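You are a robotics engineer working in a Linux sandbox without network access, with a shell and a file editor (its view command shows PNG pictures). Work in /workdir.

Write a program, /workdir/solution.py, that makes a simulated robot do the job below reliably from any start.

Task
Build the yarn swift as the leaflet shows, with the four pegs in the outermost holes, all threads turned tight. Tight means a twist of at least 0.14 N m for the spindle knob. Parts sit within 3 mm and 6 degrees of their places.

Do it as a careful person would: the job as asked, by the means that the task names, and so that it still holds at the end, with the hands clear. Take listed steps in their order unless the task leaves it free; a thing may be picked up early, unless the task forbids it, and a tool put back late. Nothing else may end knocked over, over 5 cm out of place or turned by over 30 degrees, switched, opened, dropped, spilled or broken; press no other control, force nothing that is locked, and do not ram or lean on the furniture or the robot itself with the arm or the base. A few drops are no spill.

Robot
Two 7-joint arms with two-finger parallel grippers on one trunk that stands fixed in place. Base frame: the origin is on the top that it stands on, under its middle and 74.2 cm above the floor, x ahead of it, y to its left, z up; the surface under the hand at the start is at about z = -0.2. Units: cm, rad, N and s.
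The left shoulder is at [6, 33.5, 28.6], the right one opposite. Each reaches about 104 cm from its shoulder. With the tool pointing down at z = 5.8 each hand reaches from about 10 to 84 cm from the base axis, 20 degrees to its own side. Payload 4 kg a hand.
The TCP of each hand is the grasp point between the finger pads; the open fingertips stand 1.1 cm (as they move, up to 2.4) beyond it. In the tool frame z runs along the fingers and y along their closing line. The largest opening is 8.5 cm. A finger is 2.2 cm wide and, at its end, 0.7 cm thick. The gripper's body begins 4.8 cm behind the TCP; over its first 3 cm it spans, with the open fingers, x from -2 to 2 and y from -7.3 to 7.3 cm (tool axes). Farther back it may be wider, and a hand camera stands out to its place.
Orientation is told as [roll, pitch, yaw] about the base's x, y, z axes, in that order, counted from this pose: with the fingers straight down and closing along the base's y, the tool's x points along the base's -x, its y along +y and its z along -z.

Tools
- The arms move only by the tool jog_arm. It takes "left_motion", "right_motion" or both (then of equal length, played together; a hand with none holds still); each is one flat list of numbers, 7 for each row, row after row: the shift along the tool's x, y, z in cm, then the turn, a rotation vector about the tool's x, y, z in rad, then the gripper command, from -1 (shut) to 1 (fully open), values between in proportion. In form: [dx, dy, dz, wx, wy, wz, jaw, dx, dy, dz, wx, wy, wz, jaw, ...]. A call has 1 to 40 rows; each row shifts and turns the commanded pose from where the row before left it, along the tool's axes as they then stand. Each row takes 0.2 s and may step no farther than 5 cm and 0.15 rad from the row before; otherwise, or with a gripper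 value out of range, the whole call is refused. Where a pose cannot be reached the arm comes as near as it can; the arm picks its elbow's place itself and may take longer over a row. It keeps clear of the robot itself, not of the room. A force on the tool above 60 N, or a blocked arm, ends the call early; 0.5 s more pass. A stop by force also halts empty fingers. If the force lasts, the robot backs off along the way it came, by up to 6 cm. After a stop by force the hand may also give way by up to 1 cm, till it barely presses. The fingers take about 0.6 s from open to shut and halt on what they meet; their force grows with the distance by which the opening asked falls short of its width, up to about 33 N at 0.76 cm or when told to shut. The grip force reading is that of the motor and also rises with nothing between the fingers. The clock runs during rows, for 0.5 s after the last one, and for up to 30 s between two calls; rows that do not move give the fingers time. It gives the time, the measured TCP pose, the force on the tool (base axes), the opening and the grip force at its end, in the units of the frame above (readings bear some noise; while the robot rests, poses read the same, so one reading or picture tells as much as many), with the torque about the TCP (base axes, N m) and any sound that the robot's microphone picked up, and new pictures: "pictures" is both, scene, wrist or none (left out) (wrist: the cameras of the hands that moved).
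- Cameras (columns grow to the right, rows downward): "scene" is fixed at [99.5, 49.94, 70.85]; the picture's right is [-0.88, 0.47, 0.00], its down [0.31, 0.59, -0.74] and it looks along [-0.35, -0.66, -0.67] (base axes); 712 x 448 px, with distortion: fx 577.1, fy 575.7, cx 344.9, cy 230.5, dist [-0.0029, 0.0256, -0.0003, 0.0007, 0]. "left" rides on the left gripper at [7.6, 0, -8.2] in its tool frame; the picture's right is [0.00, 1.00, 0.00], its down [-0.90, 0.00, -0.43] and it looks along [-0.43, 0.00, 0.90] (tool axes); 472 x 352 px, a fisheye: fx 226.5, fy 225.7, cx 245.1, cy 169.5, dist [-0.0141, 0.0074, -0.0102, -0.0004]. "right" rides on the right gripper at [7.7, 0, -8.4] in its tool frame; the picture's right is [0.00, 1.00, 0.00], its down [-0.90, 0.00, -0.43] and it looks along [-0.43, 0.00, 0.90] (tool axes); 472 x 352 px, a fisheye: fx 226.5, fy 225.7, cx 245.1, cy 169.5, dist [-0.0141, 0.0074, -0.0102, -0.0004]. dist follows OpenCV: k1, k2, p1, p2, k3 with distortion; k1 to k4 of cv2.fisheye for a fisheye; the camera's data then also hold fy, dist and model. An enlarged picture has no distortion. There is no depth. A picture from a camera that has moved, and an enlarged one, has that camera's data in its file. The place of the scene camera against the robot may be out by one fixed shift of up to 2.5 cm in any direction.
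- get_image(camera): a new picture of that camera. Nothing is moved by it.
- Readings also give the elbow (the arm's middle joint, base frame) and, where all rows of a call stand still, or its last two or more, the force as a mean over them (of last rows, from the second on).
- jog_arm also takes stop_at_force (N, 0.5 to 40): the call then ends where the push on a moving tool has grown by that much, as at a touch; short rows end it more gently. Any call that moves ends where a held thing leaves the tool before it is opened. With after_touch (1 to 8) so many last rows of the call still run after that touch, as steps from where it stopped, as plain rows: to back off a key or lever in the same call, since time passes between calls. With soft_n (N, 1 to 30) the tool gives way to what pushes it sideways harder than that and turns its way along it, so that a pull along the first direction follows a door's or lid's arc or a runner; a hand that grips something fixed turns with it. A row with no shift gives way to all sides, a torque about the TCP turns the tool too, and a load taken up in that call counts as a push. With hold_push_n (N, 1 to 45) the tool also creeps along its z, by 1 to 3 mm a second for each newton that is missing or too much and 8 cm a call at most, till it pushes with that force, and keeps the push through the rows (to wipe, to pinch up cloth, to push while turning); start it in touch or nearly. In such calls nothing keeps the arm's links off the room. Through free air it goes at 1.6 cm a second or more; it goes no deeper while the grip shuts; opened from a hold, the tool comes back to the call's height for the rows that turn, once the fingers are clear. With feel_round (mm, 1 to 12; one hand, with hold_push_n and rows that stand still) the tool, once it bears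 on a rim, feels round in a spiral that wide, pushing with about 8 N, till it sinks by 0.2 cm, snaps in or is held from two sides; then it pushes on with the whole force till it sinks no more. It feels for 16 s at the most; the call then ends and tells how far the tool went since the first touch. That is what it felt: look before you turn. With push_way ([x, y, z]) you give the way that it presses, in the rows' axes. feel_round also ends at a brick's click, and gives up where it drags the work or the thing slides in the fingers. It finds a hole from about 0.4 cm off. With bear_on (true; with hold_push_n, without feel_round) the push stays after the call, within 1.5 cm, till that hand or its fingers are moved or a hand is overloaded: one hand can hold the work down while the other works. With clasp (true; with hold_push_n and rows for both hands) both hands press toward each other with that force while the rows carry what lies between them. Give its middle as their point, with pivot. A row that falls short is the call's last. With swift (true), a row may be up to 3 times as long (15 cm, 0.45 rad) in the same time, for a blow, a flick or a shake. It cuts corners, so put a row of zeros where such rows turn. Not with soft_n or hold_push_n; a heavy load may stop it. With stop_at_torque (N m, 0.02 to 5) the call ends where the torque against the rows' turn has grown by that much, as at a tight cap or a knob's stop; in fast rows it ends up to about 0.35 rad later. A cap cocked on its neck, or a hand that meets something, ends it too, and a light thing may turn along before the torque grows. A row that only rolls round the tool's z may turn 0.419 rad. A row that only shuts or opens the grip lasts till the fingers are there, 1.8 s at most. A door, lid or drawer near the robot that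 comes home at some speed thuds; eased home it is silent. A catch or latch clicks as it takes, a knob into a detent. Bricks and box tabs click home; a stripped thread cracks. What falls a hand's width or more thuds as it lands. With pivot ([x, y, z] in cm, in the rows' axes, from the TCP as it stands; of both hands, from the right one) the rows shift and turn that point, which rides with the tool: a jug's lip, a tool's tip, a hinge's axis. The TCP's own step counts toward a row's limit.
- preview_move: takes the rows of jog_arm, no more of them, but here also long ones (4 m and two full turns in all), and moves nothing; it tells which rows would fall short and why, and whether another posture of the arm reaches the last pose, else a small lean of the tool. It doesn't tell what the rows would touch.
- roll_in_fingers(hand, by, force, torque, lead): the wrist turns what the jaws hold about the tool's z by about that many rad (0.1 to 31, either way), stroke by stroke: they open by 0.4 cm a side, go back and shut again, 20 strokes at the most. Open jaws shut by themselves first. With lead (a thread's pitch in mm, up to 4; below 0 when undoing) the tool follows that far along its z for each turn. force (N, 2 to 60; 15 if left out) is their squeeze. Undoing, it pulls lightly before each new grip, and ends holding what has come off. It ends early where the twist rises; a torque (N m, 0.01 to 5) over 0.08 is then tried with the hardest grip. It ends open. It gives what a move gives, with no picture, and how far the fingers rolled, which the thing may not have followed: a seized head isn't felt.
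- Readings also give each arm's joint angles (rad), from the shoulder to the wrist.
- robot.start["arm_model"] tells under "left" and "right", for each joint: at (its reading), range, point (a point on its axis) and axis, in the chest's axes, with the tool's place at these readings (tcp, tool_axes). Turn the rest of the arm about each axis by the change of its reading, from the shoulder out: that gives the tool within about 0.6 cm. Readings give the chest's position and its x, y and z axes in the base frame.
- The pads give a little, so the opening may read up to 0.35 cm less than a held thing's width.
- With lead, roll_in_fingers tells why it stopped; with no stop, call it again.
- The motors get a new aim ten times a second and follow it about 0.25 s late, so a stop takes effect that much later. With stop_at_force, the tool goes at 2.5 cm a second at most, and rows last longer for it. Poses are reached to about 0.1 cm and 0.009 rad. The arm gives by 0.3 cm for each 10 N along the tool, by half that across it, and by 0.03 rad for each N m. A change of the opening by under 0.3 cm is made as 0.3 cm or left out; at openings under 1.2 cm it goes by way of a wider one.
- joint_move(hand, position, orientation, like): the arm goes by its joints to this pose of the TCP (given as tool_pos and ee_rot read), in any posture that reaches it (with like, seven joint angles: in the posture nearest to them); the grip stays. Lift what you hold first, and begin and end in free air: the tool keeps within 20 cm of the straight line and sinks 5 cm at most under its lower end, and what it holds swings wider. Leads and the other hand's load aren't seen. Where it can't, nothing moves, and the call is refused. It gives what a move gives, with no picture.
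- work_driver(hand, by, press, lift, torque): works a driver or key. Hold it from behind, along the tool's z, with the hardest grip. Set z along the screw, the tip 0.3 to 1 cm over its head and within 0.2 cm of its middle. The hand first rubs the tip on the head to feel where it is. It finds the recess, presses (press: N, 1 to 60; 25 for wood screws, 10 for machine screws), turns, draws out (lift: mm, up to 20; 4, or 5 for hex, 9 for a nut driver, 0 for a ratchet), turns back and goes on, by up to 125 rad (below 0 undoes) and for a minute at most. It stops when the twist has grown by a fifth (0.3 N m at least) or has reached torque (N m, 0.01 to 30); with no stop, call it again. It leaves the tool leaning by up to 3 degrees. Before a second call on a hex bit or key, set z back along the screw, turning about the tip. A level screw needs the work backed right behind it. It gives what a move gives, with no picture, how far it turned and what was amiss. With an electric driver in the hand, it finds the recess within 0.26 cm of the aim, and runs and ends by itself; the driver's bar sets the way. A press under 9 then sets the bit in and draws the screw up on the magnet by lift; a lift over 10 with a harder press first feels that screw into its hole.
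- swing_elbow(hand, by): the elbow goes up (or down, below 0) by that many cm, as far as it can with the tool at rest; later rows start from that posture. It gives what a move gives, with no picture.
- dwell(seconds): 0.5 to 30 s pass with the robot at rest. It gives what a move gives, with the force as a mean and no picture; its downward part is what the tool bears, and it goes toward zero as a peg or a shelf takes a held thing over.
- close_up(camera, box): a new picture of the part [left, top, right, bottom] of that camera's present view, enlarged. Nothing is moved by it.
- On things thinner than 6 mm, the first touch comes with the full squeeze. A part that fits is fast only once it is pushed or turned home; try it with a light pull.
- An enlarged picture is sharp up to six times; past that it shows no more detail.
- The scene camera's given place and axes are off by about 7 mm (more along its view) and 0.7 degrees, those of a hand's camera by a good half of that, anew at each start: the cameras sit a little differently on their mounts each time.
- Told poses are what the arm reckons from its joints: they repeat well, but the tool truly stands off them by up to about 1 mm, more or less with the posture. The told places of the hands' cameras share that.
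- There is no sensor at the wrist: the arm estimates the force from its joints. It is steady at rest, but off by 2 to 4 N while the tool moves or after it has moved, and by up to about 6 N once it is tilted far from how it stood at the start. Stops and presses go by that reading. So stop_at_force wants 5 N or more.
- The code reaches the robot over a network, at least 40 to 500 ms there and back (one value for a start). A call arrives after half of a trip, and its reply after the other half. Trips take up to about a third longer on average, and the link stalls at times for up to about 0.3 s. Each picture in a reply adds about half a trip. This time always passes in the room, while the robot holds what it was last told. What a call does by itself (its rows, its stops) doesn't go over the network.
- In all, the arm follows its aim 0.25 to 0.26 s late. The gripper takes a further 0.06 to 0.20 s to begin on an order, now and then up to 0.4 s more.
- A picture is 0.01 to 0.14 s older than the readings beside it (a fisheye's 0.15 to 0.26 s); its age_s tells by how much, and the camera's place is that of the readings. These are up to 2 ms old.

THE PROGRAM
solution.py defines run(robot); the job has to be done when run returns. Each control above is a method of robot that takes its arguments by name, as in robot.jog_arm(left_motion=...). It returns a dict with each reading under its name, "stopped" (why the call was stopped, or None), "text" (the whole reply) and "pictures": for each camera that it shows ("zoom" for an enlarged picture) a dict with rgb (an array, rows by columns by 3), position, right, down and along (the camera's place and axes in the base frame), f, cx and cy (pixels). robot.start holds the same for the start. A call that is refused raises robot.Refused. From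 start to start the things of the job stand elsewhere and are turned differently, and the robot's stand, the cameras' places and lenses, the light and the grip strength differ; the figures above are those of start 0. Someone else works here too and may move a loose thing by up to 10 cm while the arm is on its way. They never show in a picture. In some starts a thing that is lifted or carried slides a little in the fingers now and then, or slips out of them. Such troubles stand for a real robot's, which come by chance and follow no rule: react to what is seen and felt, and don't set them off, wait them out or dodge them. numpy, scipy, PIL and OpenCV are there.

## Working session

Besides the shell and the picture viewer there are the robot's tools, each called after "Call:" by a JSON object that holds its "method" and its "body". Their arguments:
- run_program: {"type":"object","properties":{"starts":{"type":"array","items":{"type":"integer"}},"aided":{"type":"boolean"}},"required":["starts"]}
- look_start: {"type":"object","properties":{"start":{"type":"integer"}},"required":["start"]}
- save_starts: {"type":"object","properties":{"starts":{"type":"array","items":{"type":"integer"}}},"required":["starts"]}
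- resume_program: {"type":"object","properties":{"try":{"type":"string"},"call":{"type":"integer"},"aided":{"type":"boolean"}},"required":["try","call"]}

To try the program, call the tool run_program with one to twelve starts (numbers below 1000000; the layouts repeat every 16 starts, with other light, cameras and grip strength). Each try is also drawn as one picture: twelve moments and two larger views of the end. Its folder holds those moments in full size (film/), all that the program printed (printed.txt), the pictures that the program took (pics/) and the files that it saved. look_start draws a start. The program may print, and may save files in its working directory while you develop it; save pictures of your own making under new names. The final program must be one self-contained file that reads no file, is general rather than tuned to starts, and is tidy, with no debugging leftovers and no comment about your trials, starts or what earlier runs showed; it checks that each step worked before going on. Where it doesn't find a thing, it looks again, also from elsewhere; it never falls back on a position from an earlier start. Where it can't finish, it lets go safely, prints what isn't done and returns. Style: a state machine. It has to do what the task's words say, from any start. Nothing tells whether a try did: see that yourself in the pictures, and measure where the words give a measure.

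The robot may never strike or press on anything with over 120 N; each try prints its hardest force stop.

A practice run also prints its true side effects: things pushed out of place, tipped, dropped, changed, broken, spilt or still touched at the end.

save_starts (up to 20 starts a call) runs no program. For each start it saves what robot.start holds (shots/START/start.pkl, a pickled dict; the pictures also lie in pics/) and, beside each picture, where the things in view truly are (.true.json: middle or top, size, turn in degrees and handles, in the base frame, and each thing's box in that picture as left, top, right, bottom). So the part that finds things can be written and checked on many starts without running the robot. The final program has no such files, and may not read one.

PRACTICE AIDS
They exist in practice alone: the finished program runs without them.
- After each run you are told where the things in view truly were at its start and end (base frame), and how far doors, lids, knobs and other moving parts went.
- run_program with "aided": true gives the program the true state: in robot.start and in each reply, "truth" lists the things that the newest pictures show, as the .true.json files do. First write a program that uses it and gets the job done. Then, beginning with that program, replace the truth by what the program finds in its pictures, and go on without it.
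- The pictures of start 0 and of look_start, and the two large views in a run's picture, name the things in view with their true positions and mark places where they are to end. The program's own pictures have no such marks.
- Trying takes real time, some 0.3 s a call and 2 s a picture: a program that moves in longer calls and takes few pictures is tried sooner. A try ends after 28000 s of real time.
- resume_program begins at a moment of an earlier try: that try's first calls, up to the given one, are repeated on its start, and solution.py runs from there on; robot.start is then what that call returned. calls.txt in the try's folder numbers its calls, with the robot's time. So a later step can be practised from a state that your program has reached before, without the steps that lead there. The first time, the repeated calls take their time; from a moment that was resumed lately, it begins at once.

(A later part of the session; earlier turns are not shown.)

Call:
{"method": "run_program", "body": {"starts": [606,607,608,609,610,611,612,613,614,615,616,617]}}

```text
start 606: the program ran to its end; ended at 1046 s after 513 calls; force stops 0; side effects: none; picture: runs/071_start606/film.png
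truly, at the start (base frame, cm): cross foot middle [68.0, -36.4, 1.6], turned 90.0 degrees; spacer bush middle [63.5, -27.3, 2.0], turned 80.0 degrees; dark swift arm middle [53.4, -31.1, 1.6], turned 90.0 degrees; pale swift arm middle [46.4, -31.1, 1.6], turned 90.0 degrees; nylon collar middle [61.3, -14.1, 1.2], turned -64.0 degrees; yarn peg middle [67.9, 22.7, 6.4], turned 90.0 degrees; yarn peg middle [61.3, 22.7, 6.4], turned 90.0 degrees; yarn peg middle [54.7, 22.8, 6.4], turned 90.0 degrees; yarn peg middle [48.1, 22.8, 6.4], turned 90.0 degrees; spindle knob middle [73.2, -27.7, 1.7], turned 34.0 degrees; swift base middle [57.9, 1.8, 5.0], turned 90.0 degrees; yarn swift project board middle [57.8, -12.3, 1.2], turned 90.0 degrees; yarn swift leaflet middle [27.7, -31.4, 13.6], turned 93.0 degrees; duster middle [40.5, 43.7, 1.3], its own corners [[46.2, 41.6, 1.0], [45.7, 49.8, -0.2], [32.4, 37.2, -0.2], [37.6, 30.0, 0.0]], 32% lying open
truly, at the end (base frame, cm): cross foot middle [58.0, 1.7, 1.6], turned 178.0 degrees; spacer bush middle [58.0, 1.7, 3.9], turned 71.0 degrees; dark swift arm middle [58.0, 1.7, 6.2], turned -46.0 degrees; pale swift arm middle [58.0, 1.7, 6.1], turned 44.0 degrees; nylon collar middle [58.0, 1.7, 7.6], turned -100.0 degrees; yarn peg middle [46.3, 14.0, 10.9], turned 45.0 degrees; yarn peg middle [70.3, 13.4, 10.9], turned 59.0 degrees; yarn peg middle [45.8, -10.0, 10.9], turned 14.0 degrees; yarn peg middle [69.7, -10.6, 10.9], turned 88.0 degrees; spindle knob middle [58.0, 1.7, 9.3], turned 3.0 degrees; duster middle [40.5, 43.7, 1.3], its own corners [[46.2, 41.6, 1.0], [45.7, 49.8, -0.2], [32.4, 37.2, -0.2], [37.6, 30.0, 0.0]], 32% lying open; yarn swift leaflet middle [27.7, -31.4, 13.6], turned 93.0 degrees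; purple band t-shirt middle [38.9, -71.7, 4.1], its own corners (two of the hem, then the upper outer ends) [[52.0, -71.8, 0.2], [38.2, -74.2, -0.1], [49.3, -59.5, -0.1], [46.8, -78.2, -0.1]], the middle of its top edge [26.1, -68.8, 0.3], 13% lying open
The swift is built.

start 607: the program ran to its end; ended at 1311 s after 625 calls; force stops 0; side effects: none; picture: runs/071_start607/film.png
truly, at the start (base frame, cm): cross foot middle [70.2, -17.9, 1.4], turned 97.0 degrees; spacer bush middle [61.4, 8.1, 1.8], turned -30.0 degrees; dark swift arm middle [54.3, -14.3, 1.4], turned 97.0 degrees; pale swift arm middle [46.9, -15.2, 1.4], turned 97.0 degrees; nylon collar middle [59.1, 2.0, 0.9], turned 162.0 degrees; yarn peg middle [62.6, 43.8, 6.3], turned 97.0 degrees; yarn peg middle [55.7, 43.0, 6.3], turned 97.0 degrees; yarn peg middle [48.8, 42.2, 6.3], turned 97.0 degrees; yarn peg middle [41.9, 41.4, 6.3], turned 97.0 degrees; spindle knob middle [59.9, -11.2, 1.5], turned -33.0 degrees; yarn swift leaflet middle [19.3, -4.1, 12.9], turned 101.0 degrees; yarn swift project board middle [56.5, 5.9, 0.9], turned 97.0 degrees; swift base middle [54.7, 20.7, 4.9], turned 97.0 degrees
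truly, at the end (base frame, cm): cross foot middle [54.9, 20.7, 1.4], turned 6.0 degrees; dark swift arm middle [55.0, 20.7, 6.1], turned 141.0 degrees; pale swift arm middle [55.0, 20.7, 6.1], turned -129.0 degrees; nylon collar middle [55.0, 20.7, 7.6], turned -148.0 degrees; yarn peg middle [41.2, 32.0, 11.1], turned 171.0 degrees; yarn peg middle [66.3, 34.5, 11.1], turned 126.0 degrees; yarn peg middle [43.6, 6.9, 11.1], turned 66.0 degrees; yarn peg middle [68.8, 9.4, 11.1], turned 111.0 degrees; spindle knob middle [54.9, 20.7, 9.4], turned 5.0 degrees; purple band t-shirt middle [44.9, -55.3, 3.8], its own corners (two of the hem, then the upper outer ends) [[57.9, -53.9, -0.2], [44.4, -57.8, -0.4], [53.7, -42.0, -0.5], [53.5, -60.8, -0.5]], the middle of its top edge [31.8, -53.9, -0.1], 13% lying open; duster middle [32.5, 59.5, 0.9], its own corners [[38.5, 58.1, 0.6], [37.0, 66.1, -0.5], [25.3, 52.0, -0.5], [31.3, 45.5, -0.4]], 32% lying open
dark arm: stopped in row 8 (left hand): the held thing left the tool; the commanded pose is now the measured one
The swift is built.

start 608: the program ran to its end; ended at 1135 s after 592 calls; force stops 0; side effects: none; picture: runs/071_start608/film.png
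truly, at the start (base frame, cm): cross foot middle [76.2, -40.5, 1.6], turned 97.0 degrees; spacer bush middle [70.6, -10.2, 2.1], turned -25.0 degrees; dark swift arm middle [51.5, -20.7, 1.7], turned 90.0 degrees; pale swift arm middle [44.9, -25.6, 1.7], turned 94.0 degrees; nylon collar middle [68.0, -24.9, 1.2], turned -100.0 degrees; yarn peg middle [65.9, 24.7, 6.6], turned 93.0 degrees; yarn peg middle [59.1, 24.3, 6.6], turned 93.0 degrees; yarn peg middle [52.2, 23.9, 6.6], turned 93.0 degrees; yarn peg middle [45.4, 23.5, 6.6], turned 93.0 degrees; spindle knob middle [60.9, -38.3, 1.8], turned -6.0 degrees; yarn swift leaflet middle [24.7, -30.4, 12.9], turned 85.0 degrees; swift base middle [56.9, 2.5, 5.2], turned 93.0 degrees; duster middle [36.9, 42.6, 1.3], its own corners [[42.8, 40.9, 1.0], [41.7, 49.1, -0.2], [29.2, 35.6, -0.2], [34.9, 28.7, 0.0]], 32% lying open; yarn swift project board middle [57.8, -12.2, 1.2], turned 93.0 degrees
truly, at the end (base frame, cm): cross foot middle [57.6, 2.7, 1.7], turned -177.0 degrees; spacer bush middle [57.6, 2.8, 4.1], turned 65.0 degrees; dark swift arm middle [57.6, 2.8, 6.4], turned -42.0 degrees; pale swift arm middle [57.6, 2.8, 6.4], turned 48.0 degrees; nylon collar middle [57.6, 2.8, 7.9], turned -71.0 degrees; yarn peg middle [44.5, 14.5, 11.3], turned 33.0 degrees; yarn peg middle [69.4, 15.9, 11.3], turned 123.0 degrees; yarn peg middle [70.8, -8.9, 11.3], turned 109.0 degrees; yarn peg middle [45.9, -10.3, 11.3], turned 18.0 degrees; spindle knob middle [57.6, 2.7, 9.6], turned -17.0 degrees; duster middle [36.9, 42.6, 1.3], its own corners [[42.8, 40.9, 1.0], [41.7, 49.1, -0.2], [29.2, 35.6, -0.2], [34.9, 28.7, 0.0]], 32% lying open; purple band t-shirt middle [42.9, -72.7, 4.1], its own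 corners (two of the hem, then the upper outer ends) [[55.9, -71.9, 0.2], [42.2, -75.2, -0.1], [52.4, -59.8, -0.1], [51.1, -78.6, -0.1]], the middle of its top edge [29.9, -70.6, 0.3], 13% lying open; yarn swift leaflet middle [24.7, -30.4, 12.9], turned 85.0 degrees
The swift is built.

start 609: the program ran to its end; ended at 1103 s after 507 calls; force stops 0; side effects: none; picture: runs/071_start609/film.png
truly, at the start (base frame, cm): cross foot middle [69.9, -28.3, 1.2], turned 78.0 degrees; spacer bush middle [56.2, -13.5, 1.5], turned -63.0 degrees; dark swift arm middle [50.8, -20.2, 1.2], turned 86.0 degrees; pale swift arm middle [43.7, -19.7, 1.2], turned 86.0 degrees; nylon collar middle [56.9, -6.3, 0.7], turned -49.0 degrees; yarn peg middle [68.7, 32.6, 5.9], turned 86.0 degrees; yarn peg middle [62.1, 33.0, 5.9], turned 86.0 degrees; yarn peg middle [55.5, 33.5, 5.9], turned 86.0 degrees; yarn peg middle [49.0, 34.0, 5.9], turned 86.0 degrees; spindle knob middle [72.1, -11.0, 1.0], turned 67.0 degrees; yarn swift leaflet middle [23.3, -4.4, 12.8], turned 90.0 degrees; yarn swift project board middle [56.4, -1.7, 0.7], turned 86.0 degrees; swift base middle [57.4, 12.4, 4.5], turned 86.0 degrees
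truly, at the end (base frame, cm): cross foot middle [57.8, 12.4, 1.2], turned -6.0 degrees; dark swift arm middle [57.7, 12.4, 5.7], turned 129.0 degrees; pale swift arm middle [57.8, 12.4, 5.7], turned 39.0 degrees; nylon collar middle [57.8, 12.4, 7.1], turned -35.0 degrees; yarn peg middle [46.9, 25.5, 10.4], turned 39.0 degrees; yarn peg middle [70.9, 23.3, 10.4], turned 55.0 degrees; yarn peg middle [44.6, 1.6, 10.4], turned -20.0 degrees; yarn peg middle [68.5, -0.7, 10.4], turned 99.0 degrees; spindle knob middle [57.8, 12.4, 8.8], turned 78.0 degrees; duster middle [42.7, 55.3, 0.8], its own corners [[48.3, 52.9, 0.5], [48.3, 61.1, -0.7], [34.2, 49.4, -0.7], [38.9, 41.8, -0.5]], 32% lying open; purple band t-shirt middle [33.7, -59.8, 3.6], its own corners (two of the hem, then the upper outer ends) [[46.7, -60.7, -0.3], [32.7, -62.2, -0.6], [44.8, -48.3, -0.6], [41.1, -66.7, -0.6]], the middle of its top edge [21.1, -56.0, -0.2], 13% lying open
The swift is built.

start 610: the program ran to its end; ended at 1209 s after 605 calls; force stops 0; side effects: none; picture: runs/071_start610/film.png
truly, at the start (base frame, cm): cross foot middle [67.6, -18.8, 1.1], turned 92.0 degrees; spacer bush middle [53.0, -23.0, 1.4], turned 92.0 degrees; dark swift arm middle [53.4, 5.9, 1.1], turned 85.0 degrees; pale swift arm middle [46.0, -12.6, 1.1], turned 85.0 degrees; nylon collar middle [64.6, 7.2, 0.6], turned 50.0 degrees; yarn peg middle [71.4, 39.5, 5.8], turned 85.0 degrees; yarn peg middle [64.8, 40.0, 5.8], turned 85.0 degrees; yarn peg middle [58.3, 40.5, 5.8], turned 85.0 degrees; yarn peg middle [51.7, 41.1, 5.8], turned 85.0 degrees; spindle knob middle [59.2, -13.2, 1.2], turned -66.0 degrees; yarn swift leaflet middle [22.7, -3.9, 12.0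], turned 77.0 degrees; duster middle [45.6, 62.4, 0.7], its own corners [[51.2, 59.9, 0.4], [51.3, 68.1, -0.8], [37.1, 56.5, -0.8], [41.7, 48.9, -0.6]], 32% lying open; swift base middle [59.9, 19.4, 4.4], turned 85.0 degrees; yarn swift project board middle [58.8, 5.3, 0.6], turned 85.0 degrees
truly, at the end (base frame, cm): cross foot middle [60.2, 19.2, 1.1], turned -6.0 degrees; dark swift arm middle [60.1, 19.3, 5.6], turned -51.0 degrees; pale swift arm middle [60.1, 19.3, 5.6], turned -142.0 degrees; nylon collar middle [60.1, 19.3, 7.0], turned 51.0 degrees; yarn peg middle [49.5, 32.5, 10.3], turned 39.0 degrees; yarn peg middle [73.4, 29.8, 10.3], turned 53.0 degrees; yarn peg middle [46.8, 8.7, 10.3], turned -21.0 degrees; yarn peg middle [70.8, 6.0, 10.3], turned 99.0 degrees; spindle knob middle [60.2, 19.2, 8.7], turned 147.0 degrees; purple band t-shirt middle [35.5, -52.6, 3.5], its own corners (two of the hem, then the upper outer ends) [[48.6, -53.7, -0.4], [34.6, -55.0, -0.7], [46.8, -41.2, -0.7], [42.9, -59.6, -0.7]], the middle of its top edge [23.0, -48.7, -0.3], 13% lying open; duster middle [45.6, 62.4, 0.7], its own corners [[51.2, 59.9, 0.4], [51.3, 68.1, -0.8], [37.1, 56.5, -0.8], [41.7, 48.9, -0.6]], 32% lying open
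The swift is built.

start 611: the program ran to its end; ended at 1181 s after 570 calls; force stops 0; side effects: none; picture: runs/071_start611/film.png
truly, at the start (base frame, cm): cross foot middle [68.8, -16.7, 0.9], turned 87.0 degrees; spacer bush middle [60.3, -7.8, 1.3], turned 76.0 degrees; dark swift arm middle [54.5, -10.9, 0.9], turned 87.0 degrees; pale swift arm middle [47.5, -10.6, 0.9], turned 87.0 degrees; nylon collar middle [60.2, -1.5, 0.5], turned 123.0 degrees; yarn peg middle [71.2, 42.1, 5.6], turned 87.0 degrees; yarn peg middle [64.6, 42.4, 5.6], turned 87.0 degrees; yarn peg middle [58.0, 42.7, 5.6], turned 87.0 degrees; yarn peg middle [51.5, 43.1, 5.6], turned 87.0 degrees; spindle knob middle [61.1, -23.2, 1.0], turned -4.0 degrees; yarn swift leaflet middle [25.7, -4.8, 13.1], turned 80.0 degrees; swift base middle [60.3, 21.8, 4.3], turned 87.0 degrees; yarn swift project board middle [59.7, 7.7, 0.5], turned 87.0 degrees
truly, at the end (base frame, cm): cross foot middle [60.4, 21.9, 0.9], turned -3.0 degrees; dark swift arm middle [60.4, 21.9, 5.4], turned 133.0 degrees; pale swift arm middle [60.4, 21.9, 5.4], turned -137.0 degrees; nylon collar middle [60.4, 21.9, 6.8], turned 175.0 degrees; yarn peg middle [72.8, 33.4, 10.1], turned 73.0 degrees; yarn peg middle [48.1, 10.4, 10.1], turned -2.0 degrees; yarn peg middle [71.9, 9.4, 10.1], turned 28.0 degrees; yarn peg middle [48.9, 34.3, 10.1], turned 164.0 degrees; spindle knob middle [60.4, 21.9, 8.5], turned 72.0 degrees; purple band t-shirt middle [38.3, -50.9, 3.4], its own corners (two of the hem, then the upper outer ends) [[51.4, -51.6, -0.5], [37.4, -53.3, -0.8], [49.2, -39.1, -0.8], [45.9, -57.7, -0.8]], the middle of its top edge [25.7, -47.4, -0.4], 13%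 lying open; duster middle [44.7, 64.4, 0.6], its own corners [[50.4, 62.1, 0.3], [50.2, 70.3, -0.9], [36.3, 58.2, -0.9], [41.3, 50.8, -0.7]], 32% lying open
collar: it is no longer where it was
peg 1: stopped in row 7 (left hand): the held thing left the tool; the commanded pose is now the measured one
The swift is built.

start 612: the program ran to its end; ended at 1102 s after 552 calls; force stops 0; side effects: none; picture: runs/071_start612/film.png
truly, at the start (base frame, cm): cross foot middle [68.9, -16.8, 1.6], turned 95.0 degrees; spacer bush middle [61.1, 1.6, 2.0], turned 68.0 degrees; dark swift arm middle [53.7, -12.8, 1.6], turned 95.0 degrees; pale swift arm middle [46.6, -13.4, 1.6], turned 95.0 degrees; nylon collar middle [69.7, 2.6, 1.1], turned 1.0 degrees; yarn peg middle [63.3, 42.9, 6.4], turned 95.0 degrees; yarn peg middle [56.7, 42.4, 6.4], turned 95.0 degrees; yarn peg middle [50.0, 41.8, 6.4], turned 95.0 degrees; yarn peg middle [43.3, 41.2, 6.4], turned 95.0 degrees; spindle knob middle [61.6, -24.9, 1.7], turned 113.0 degrees; yarn swift project board middle [56.4, 6.6, 1.1], turned 95.0 degrees; swift base middle [55.2, 20.9, 5.0], turned 95.0 degrees; yarn swift leaflet middle [18.9, -5.5, 12.0], turned 94.0 degrees
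truly, at the end (base frame, cm): cross foot middle [55.1, 20.8, 1.6], turned 5.0 degrees; spacer bush middle [55.1, 20.8, 3.9], turned 21.0 degrees; dark swift arm middle [55.2, 20.7, 6.2], turned 140.0 degrees; pale swift arm middle [55.1, 20.7, 6.2], turned -130.0 degrees; nylon collar middle [55.1, 20.8, 7.6], turned 12.0 degrees; yarn peg middle [66.1, 34.0, 10.9], turned 111.0 degrees; yarn peg middle [41.9, 31.7, 11.0], turned 80.0 degrees; yarn peg middle [68.4, 9.8, 11.0], turned 110.0 degrees; yarn peg middle [44.2, 7.5, 10.9], turned 66.0 degrees; spindle knob middle [55.2, 20.8, 9.3], turned 31.0 degrees; purple band t-shirt middle [43.0, -54.2, 4.0], its own corners (two of the hem, then the upper outer ends) [[56.0, -53.2, 0.1], [42.4, -56.8, -0.2], [52.2, -41.2, -0.2], [51.4, -60.0, -0.2]], the middle of its top edge [30.0, -52.5, 0.2], 13% lying open; duster middle [34.0, 60.9, 1.2], its own corners [[40.0, 59.3, 0.9], [38.7, 67.4, -0.3], [26.6, 53.6, -0.3], [32.4, 46.9, -0.1]], 32% lying open
collar: it is no longer where it was
The swift is built.

start 613: the program ran to its end; ended at 1438 s after 647 calls; force stops 0; side effects: none; picture: runs/071_start613/film.png
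truly, at the start (base frame, cm): cross foot middle [69.6, -15.5, 1.4], turned 90.0 degrees; spacer bush middle [70.4, 7.2, 1.8], turned -141.0 degrees; dark swift arm middle [54.5, -10.1, 1.4], turned 90.0 degrees; pale swift arm middle [47.2, -10.1, 1.4], turned 90.0 degrees; nylon collar middle [64.2, 2.0, 0.9], turned -111.0 degrees; yarn peg middle [69.2, 45.6, 6.3], turned 90.0 degrees; yarn peg middle [62.4, 45.6, 6.3], turned 90.0 degrees; yarn peg middle [55.5, 45.6, 6.3], turned 90.0 degrees; yarn peg middle [48.7, 45.6, 6.3], turned 90.0 degrees; spindle knob middle [74.4, -1.9, 1.5], turned 146.0 degrees; yarn swift leaflet middle [23.0, -2.9, 12.8], turned 79.0 degrees; swift base middle [58.9, 24.0, 4.9], turned 90.0 degrees; yarn swift project board middle [58.9, 9.4, 0.9], turned 90.0 degrees; duster middle [41.4, 65.3, 0.9], its own corners [[47.1, 63.3, 0.7], [46.5, 71.4, -0.5], [33.3, 58.8, -0.5], [38.5, 51.6, -0.3]], 32% lying open
truly, at the end (base frame, cm): cross foot middle [59.2, 23.8, 1.4], turned 177.0 degrees; spacer bush middle [59.2, 23.8, 3.7], turned -121.0 degrees; dark swift arm middle [59.2, 23.8, 6.1], turned 132.0 degrees; pale swift arm middle [59.2, 23.8, 6.0], turned -138.0 degrees; nylon collar middle [59.2, 23.8, 7.5], turned -107.0 degrees; yarn peg middle [47.4, 36.8, 10.9], turned 117.0 degrees; yarn peg middle [72.1, 35.6, 10.9], turned 103.0 degrees; yarn peg middle [46.2, 12.0, 10.9], turned 34.0 degrees; yarn peg middle [70.9, 10.8, 10.9], turned 11.0 degrees; spindle knob middle [59.2, 23.8, 9.3], turned 101.0 degrees; purple band t-shirt middle [40.3, -50.1, 3.8], its own corners (two of the hem, then the upper outer ends) [[53.3, -50.2, -0.1], [39.5, -52.6, -0.4], [50.6, -37.9, -0.5], [48.2, -56.6, -0.5]], the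 middle of its top edge [27.4, -47.2, -0.1], 13% lying open; duster middle [41.4, 65.3, 0.9], its own corners [[47.1, 63.3, 0.7], [46.5, 71.4, -0.5], [33.3, 58.8, -0.5], [38.5, 51.6, -0.3]], 32% lying open
cross foot: stopped in row 10 (right hand): the held thing left the tool; the commanded pose is now the measured one
cross foot: stopped in row 7 (right hand): the held thing left the tool; the commanded pose is now the measured one
pale arm: stopped in row 4 (left hand): the held thing left the tool; the commanded pose is now the measured one
The swift is built.

start 614: the program ran to its end; ended at 1085 s after 534 calls; force stops 0; side effects: none; picture: runs/071_start614/film.png
truly, at the start (base frame, cm): cross foot middle [68.2, -25.3, 1.1], turned 88.0 degrees; spacer bush middle [64.0, -6.0, 1.5], turned -136.0 degrees; dark swift arm middle [53.4, -19.5, 1.1], turned 88.0 degrees; pale swift arm middle [45.0, -23.5, 1.1], turned -92.0 degrees; nylon collar middle [59.3, -22.8, 0.6], turned 177.0 degrees; yarn peg middle [69.7, 35.1, 6.0], turned 88.0 degrees; yarn peg middle [63.0, 35.3, 6.0], turned 88.0 degrees; yarn peg middle [56.2, 35.5, 6.0], turned 88.0 degrees; yarn peg middle [49.5, 35.8, 6.0], turned 88.0 degrees; spindle knob middle [73.4, -19.0, 1.2], turned 123.0 degrees; yarn swift leaflet middle [24.3, -4.3, 11.5], turned 94.0 degrees; swift base middle [58.9, 14.0, 4.6], turned 88.0 degrees; yarn swift project board middle [58.4, -0.4, 0.6], turned 88.0 degrees
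truly, at the end (base frame, cm): cross foot middle [59.1, 14.0, 1.1], turned -2.0 degrees; spacer bush middle [59.1, 14.0, 3.4], turned 157.0 degrees; dark swift arm middle [59.1, 14.0, 5.8], turned 133.0 degrees; pale swift arm middle [59.1, 14.0, 5.7], turned -137.0 degrees; nylon collar middle [59.1, 14.0, 7.2], turned -154.0 degrees; yarn peg middle [47.4, 26.7, 10.6], turned 118.0 degrees; yarn peg middle [71.8, 25.9, 10.6], turned 58.0 degrees; yarn peg middle [46.4, 2.3, 10.6], turned -17.0 degrees; yarn peg middle [70.9, 1.3, 10.6], turned 103.0 degrees; spindle knob middle [59.1, 14.0, 8.9], turned -36.0 degrees; purple band t-shirt middle [37.9, -59.3, 3.6], its own corners (two of the hem, then the upper outer ends) [[50.9, -59.8, -0.4], [37.0, -61.7, -0.6], [48.6, -47.4, -0.7], [45.6, -66.0, -0.7]], the middle of its top edge [25.2, -56.0, -0.3], 13% lying open; duster middle [42.7, 56.1, 0.7], its own corners [[48.4, 53.8, 0.4], [48.0, 62.0, -0.7], [34.4, 49.8, -0.7], [39.4, 42.4, -0.6]], 32% lying open
knob: it is no longer where it was
The swift is built.

start 615: the program ran to its end; ended at 1265 s after 587 calls; force stops 0; side effects: none; picture: runs/071_start615/film.png
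truly, at the start (base frame, cm): cross foot middle [75.1, -31.2, 1.4], turned -94.0 degrees; spacer bush middle [63.3, -13.3, 2.0], turned 15.0 degrees; dark swift arm middle [54.2, -26.5, 1.6], turned 95.0 degrees; pale swift arm middle [48.4, -32.0, 1.6], turned 91.0 degrees; nylon collar middle [65.9, -29.4, 1.1], turned 144.0 degrees; yarn peg middle [63.7, 27.9, 6.2], turned 95.0 degrees; yarn peg middle [57.2, 27.3, 6.2], turned 95.0 degrees; yarn peg middle [50.7, 26.8, 6.2], turned 95.0 degrees; yarn peg middle [44.2, 26.2, 6.2], turned 95.0 degrees; spindle knob middle [62.3, -8.2, 1.7], turned 2.0 degrees; yarn swift leaflet middle [26.5, -22.2, 13.4], turned 93.0 degrees; swift base middle [55.7, 6.4, 4.9], turned 95.0 degrees; yarn swift project board middle [56.8, -7.5, 1.1], turned 95.0 degrees
truly, at the end (base frame, cm): cross foot middle [55.7, 6.7, 1.6], turned -179.0 degrees; spacer bush middle [55.7, 6.7, 3.8], turned 52.0 degrees; dark swift arm middle [55.7, 6.7, 6.1], turned -43.0 degrees; pale swift arm middle [55.7, 6.7, 6.0], turned 47.0 degrees; nylon collar middle [55.7, 6.7, 7.4], turned 165.0 degrees; yarn peg middle [43.5, 18.2, 10.7], turned 16.0 degrees; yarn peg middle [67.1, 18.9, 10.7], turned 122.0 degrees; yarn peg middle [44.1, -5.5, 10.7], turned 32.0 degrees; yarn peg middle [67.9, -4.8, 10.7], turned 17.0 degrees; spindle knob middle [55.7, 6.7, 9.1], turned -106.0 degrees; duster middle [34.6, 46.7, 1.2], its own corners [[40.5, 45.2, 0.9], [39.2, 53.2, -0.2], [27.1, 39.5, -0.2], [32.9, 32.8, 0.0]], 32% lying open; purple band t-shirt middle [43.4, -68.4, 4.1], its own corners (two of the hem, then the upper outer ends) [[56.4, -67.4, 0.2], [42.8, -70.9, -0.1], [52.6, -55.3, -0.2], [51.8, -74.1, -0.2]], the middle of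 its top edge [30.4, -66.6, 0.2], 13% lying open; yarn swift leaflet middle [26.5, -22.2, 13.4], turned 93.0 degrees
knob: stopped in row 6 (right hand): the held thing left the tool; the commanded pose is now the measured one
The swift is built.

start 616: the program ran to its end; ended at 1132 s after 563 calls; force stops 0; side effects: none; picture: runs/071_start616/film.png
truly, at the start (base frame, cm): cross foot middle [76.6, -3.9, 0.6], turned -89.0 degrees; spacer bush middle [64.7, -0.4, 1.4], turned -126.0 degrees; dark swift arm middle [54.3, -22.2, 1.0], turned 91.0 degrees; pale swift arm middle [47.0, -10.8, 1.0], turned -94.0 degrees; nylon collar middle [62.7, -31.5, 0.5], turned 172.0 degrees; yarn peg middle [69.9, 36.3, 5.7], turned 90.0 degrees; yarn peg middle [63.3, 36.3, 5.7], turned 90.0 degrees; yarn peg middle [56.8, 36.3, 5.7], turned 90.0 degrees; yarn peg middle [50.3, 36.4, 5.7], turned 90.0 degrees; spindle knob middle [68.1, -11.0, 1.1], turned 73.0 degrees; yarn swift leaflet middle [27.4, -16.8, 12.7], turned 99.0 degrees; duster middle [42.5, 57.6, 0.6], its own corners [[48.2, 55.6, 0.4], [47.6, 63.8, -0.8], [34.4, 51.1, -0.8], [39.6, 43.9, -0.6]], 32% lying open
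truly, at the end (base frame, cm): cross foot middle [60.3, 15.8, 1.0], turned 180.0 degrees; dark swift arm middle [60.3, 15.7, 5.5], turned 134.0 degrees; pale swift arm middle [60.3, 15.7, 5.5], turned 44.0 degrees; nylon collar middle [60.3, 15.8, 6.9], turned -113.0 degrees; yarn peg middle [48.7, 27.8, 10.1], turned 119.0 degrees; yarn peg middle [72.4, 27.4, 10.1], turned 59.0 degrees; yarn peg middle [48.3, 4.1, 10.1], turned -15.0 degrees; yarn peg middle [72.0, 3.7, 10.1], turned 104.0 degrees; spindle knob middle [60.3, 15.8, 8.5], turned 115.0 degrees; purple band t-shirt middle [41.5, -57.8, 3.5], its own corners (two of the hem, then the upper outer ends) [[54.6, -57.9, -0.4], [40.7, -60.3, -0.7], [51.8, -45.6, -0.8], [49.4, -64.2, -0.8]], the middle of its top edge [28.7, -54.9, -0.4], 13% lying open; duster middle [42.5, 57.6, 0.6], its own corners [[48.2, 55.6, 0.4], [47.6, 63.8, -0.8], [34.4, 51.1, -0.8], [39.6, 43.9, -0.6]], 32% lying open
The swift is built.

start 617: the program ran to its end; ended at 1179 s after 499 calls; force stops 0; side effects: none; picture: runs/071_start617/film.png
truly, at the start (base frame, cm): cross foot middle [80.2, -20.7, 1.8], turned -56.0 degrees; spacer bush middle [65.9, -17.2, 2.2], turned 13.0 degrees; dark swift arm middle [60.0, -23.3, 1.8], turned 135.0 degrees; pale swift arm middle [54.9, -28.5, 1.8], turned 135.0 degrees; nylon collar middle [55.9, 1.1, 1.3], turned -45.0 degrees; yarn peg middle [30.7, 26.6, 6.7], turned 135.0 degrees; yarn peg middle [25.9, 21.7, 6.7], turned 135.0 degrees; yarn peg middle [21.1, 16.8, 6.7], turned 135.0 degrees; yarn peg middle [16.2, 12.0, 6.7], turned 135.0 degrees; spindle knob middle [52.0, -7.6, 1.9], turned 18.0 degrees; swift base middle [38.9, 4.0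, 5.3], turned 135.0 degrees; yarn swift project board middle [49.3, -6.4, 1.3], turned 135.0 degrees; yarn swift leaflet middle [36.3, -39.8, 12.5], turned 130.0 degrees
truly, at the end (base frame, cm): cross foot middle [39.0, 3.9, 1.8], turned -136.0 degrees; spacer bush middle [39.0, 3.9, 4.1], turned -98.0 degrees; dark swift arm middle [39.1, 3.9, 6.5], turned 179.0 degrees; pale swift arm middle [39.1, 3.9, 6.5], turned -91.0 degrees; nylon collar middle [39.1, 3.9, 7.9], turned -34.0 degrees; yarn peg middle [21.5, 4.3, 11.4], turned -61.0 degrees; yarn peg middle [39.5, 21.5, 11.3], turned 103.0 degrees; yarn peg middle [38.6, -13.7, 11.3], turned 104.0 degrees; yarn peg middle [56.6, 3.5, 11.4], turned 133.0 degrees; spindle knob middle [39.0, 3.9, 9.7], turned -111.0 degrees; yarn swift leaflet middle [36.3, -39.8, 12.5], turned 130.0 degrees
The swift is built.
```

View /workdir/runs/071_start613/film.png

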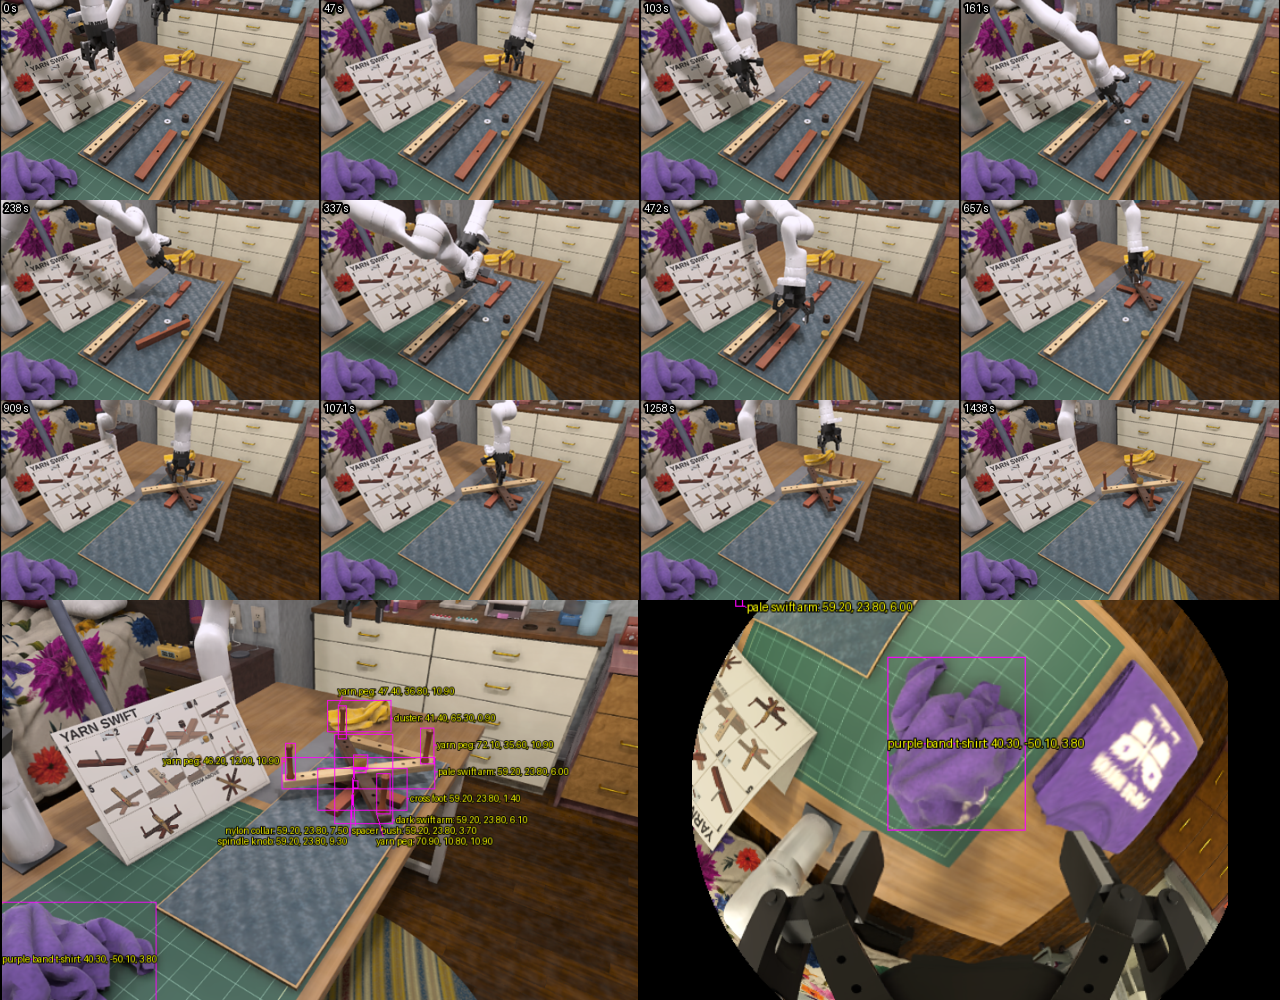

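```bash
cd /workdir && cmp solution.py runs/071_start617/solution.py && cmp solution.py runs/069_start605/solution.py && echo same; sed -n 1,30p solution.py; grep -n -i 'open(\|pickle\|truth\|note(\|# dev\|imwrite\|\.save\|start [0-9]\|trial\|debug' solution.py; grep -c '' solution.py; grep -n 'print(' solution.py; echo slips; cat runs/069_start*/printed.txt runs/071_start*/printed.txt | grep -c 'left the tool'; grep -l 'left the tool' runs/069_start*/printed.txt runs/071_start*/printed.txt | wc -l; cat runs/069_start*/printed.txt runs/071_start*/printed.txt | grep -v 'left the tool' | sort | uniq -c
```

```text
same
"""Build the yarn swift of the leaflet.

Order: cross foot, spacer bush, dark arm, pale arm, collar, knob, four pegs.

The hand cameras are calibrated on the board's felt. Parts are found in views from
above and measured by fitting their edges, both where they lie and in the fingers.
Lengths are in cm, angles in rad; a pose is a 4 x 4 matrix in the base frame.
"""
from collections import Counter
from contextlib import suppress
from copy import copy
from dataclasses import dataclass
from functools import cached_property, lru_cache
from itertools import combinations, product

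import cv2
import numpy as np
from numpy.linalg import inv as inverse
from scipy import fft
from scipy.optimize import least_squares
from scipy.spatial.transform import Rotation


class Setback(Exception):
    """A step did not work out."""


# ---------------------------------------------------------------- geometry

X, Y, Z = np.eye(3)
598:    trials = np.random.default_rng(0).normal(size=(40, 7)) * np.linspace(0, 1.1, 40)[:, None] ** 0.4
609:        steps = trials * np.minimum(1, 0.5 * reach / (np.abs(lever).max(0) + 1e-9))
1156:    def way_into_open(self, name):
1431:    body, relief, way, plans = bench.parts[name], bench.relief(name), bench.way_into_open(name), []
2142
1678:                print(f"{self.name}: {trouble}")
1994:        print("The swift is built.")
2000:        print("Not done: " + ", ".join(self.left_to_do() or ["the last check"]))
slips
12
8
     24 The swift is built.
      4 collar: it is no longer where it was
      1 cross foot: it doesn't sit right
      1 knob: it is no longer where it was
```

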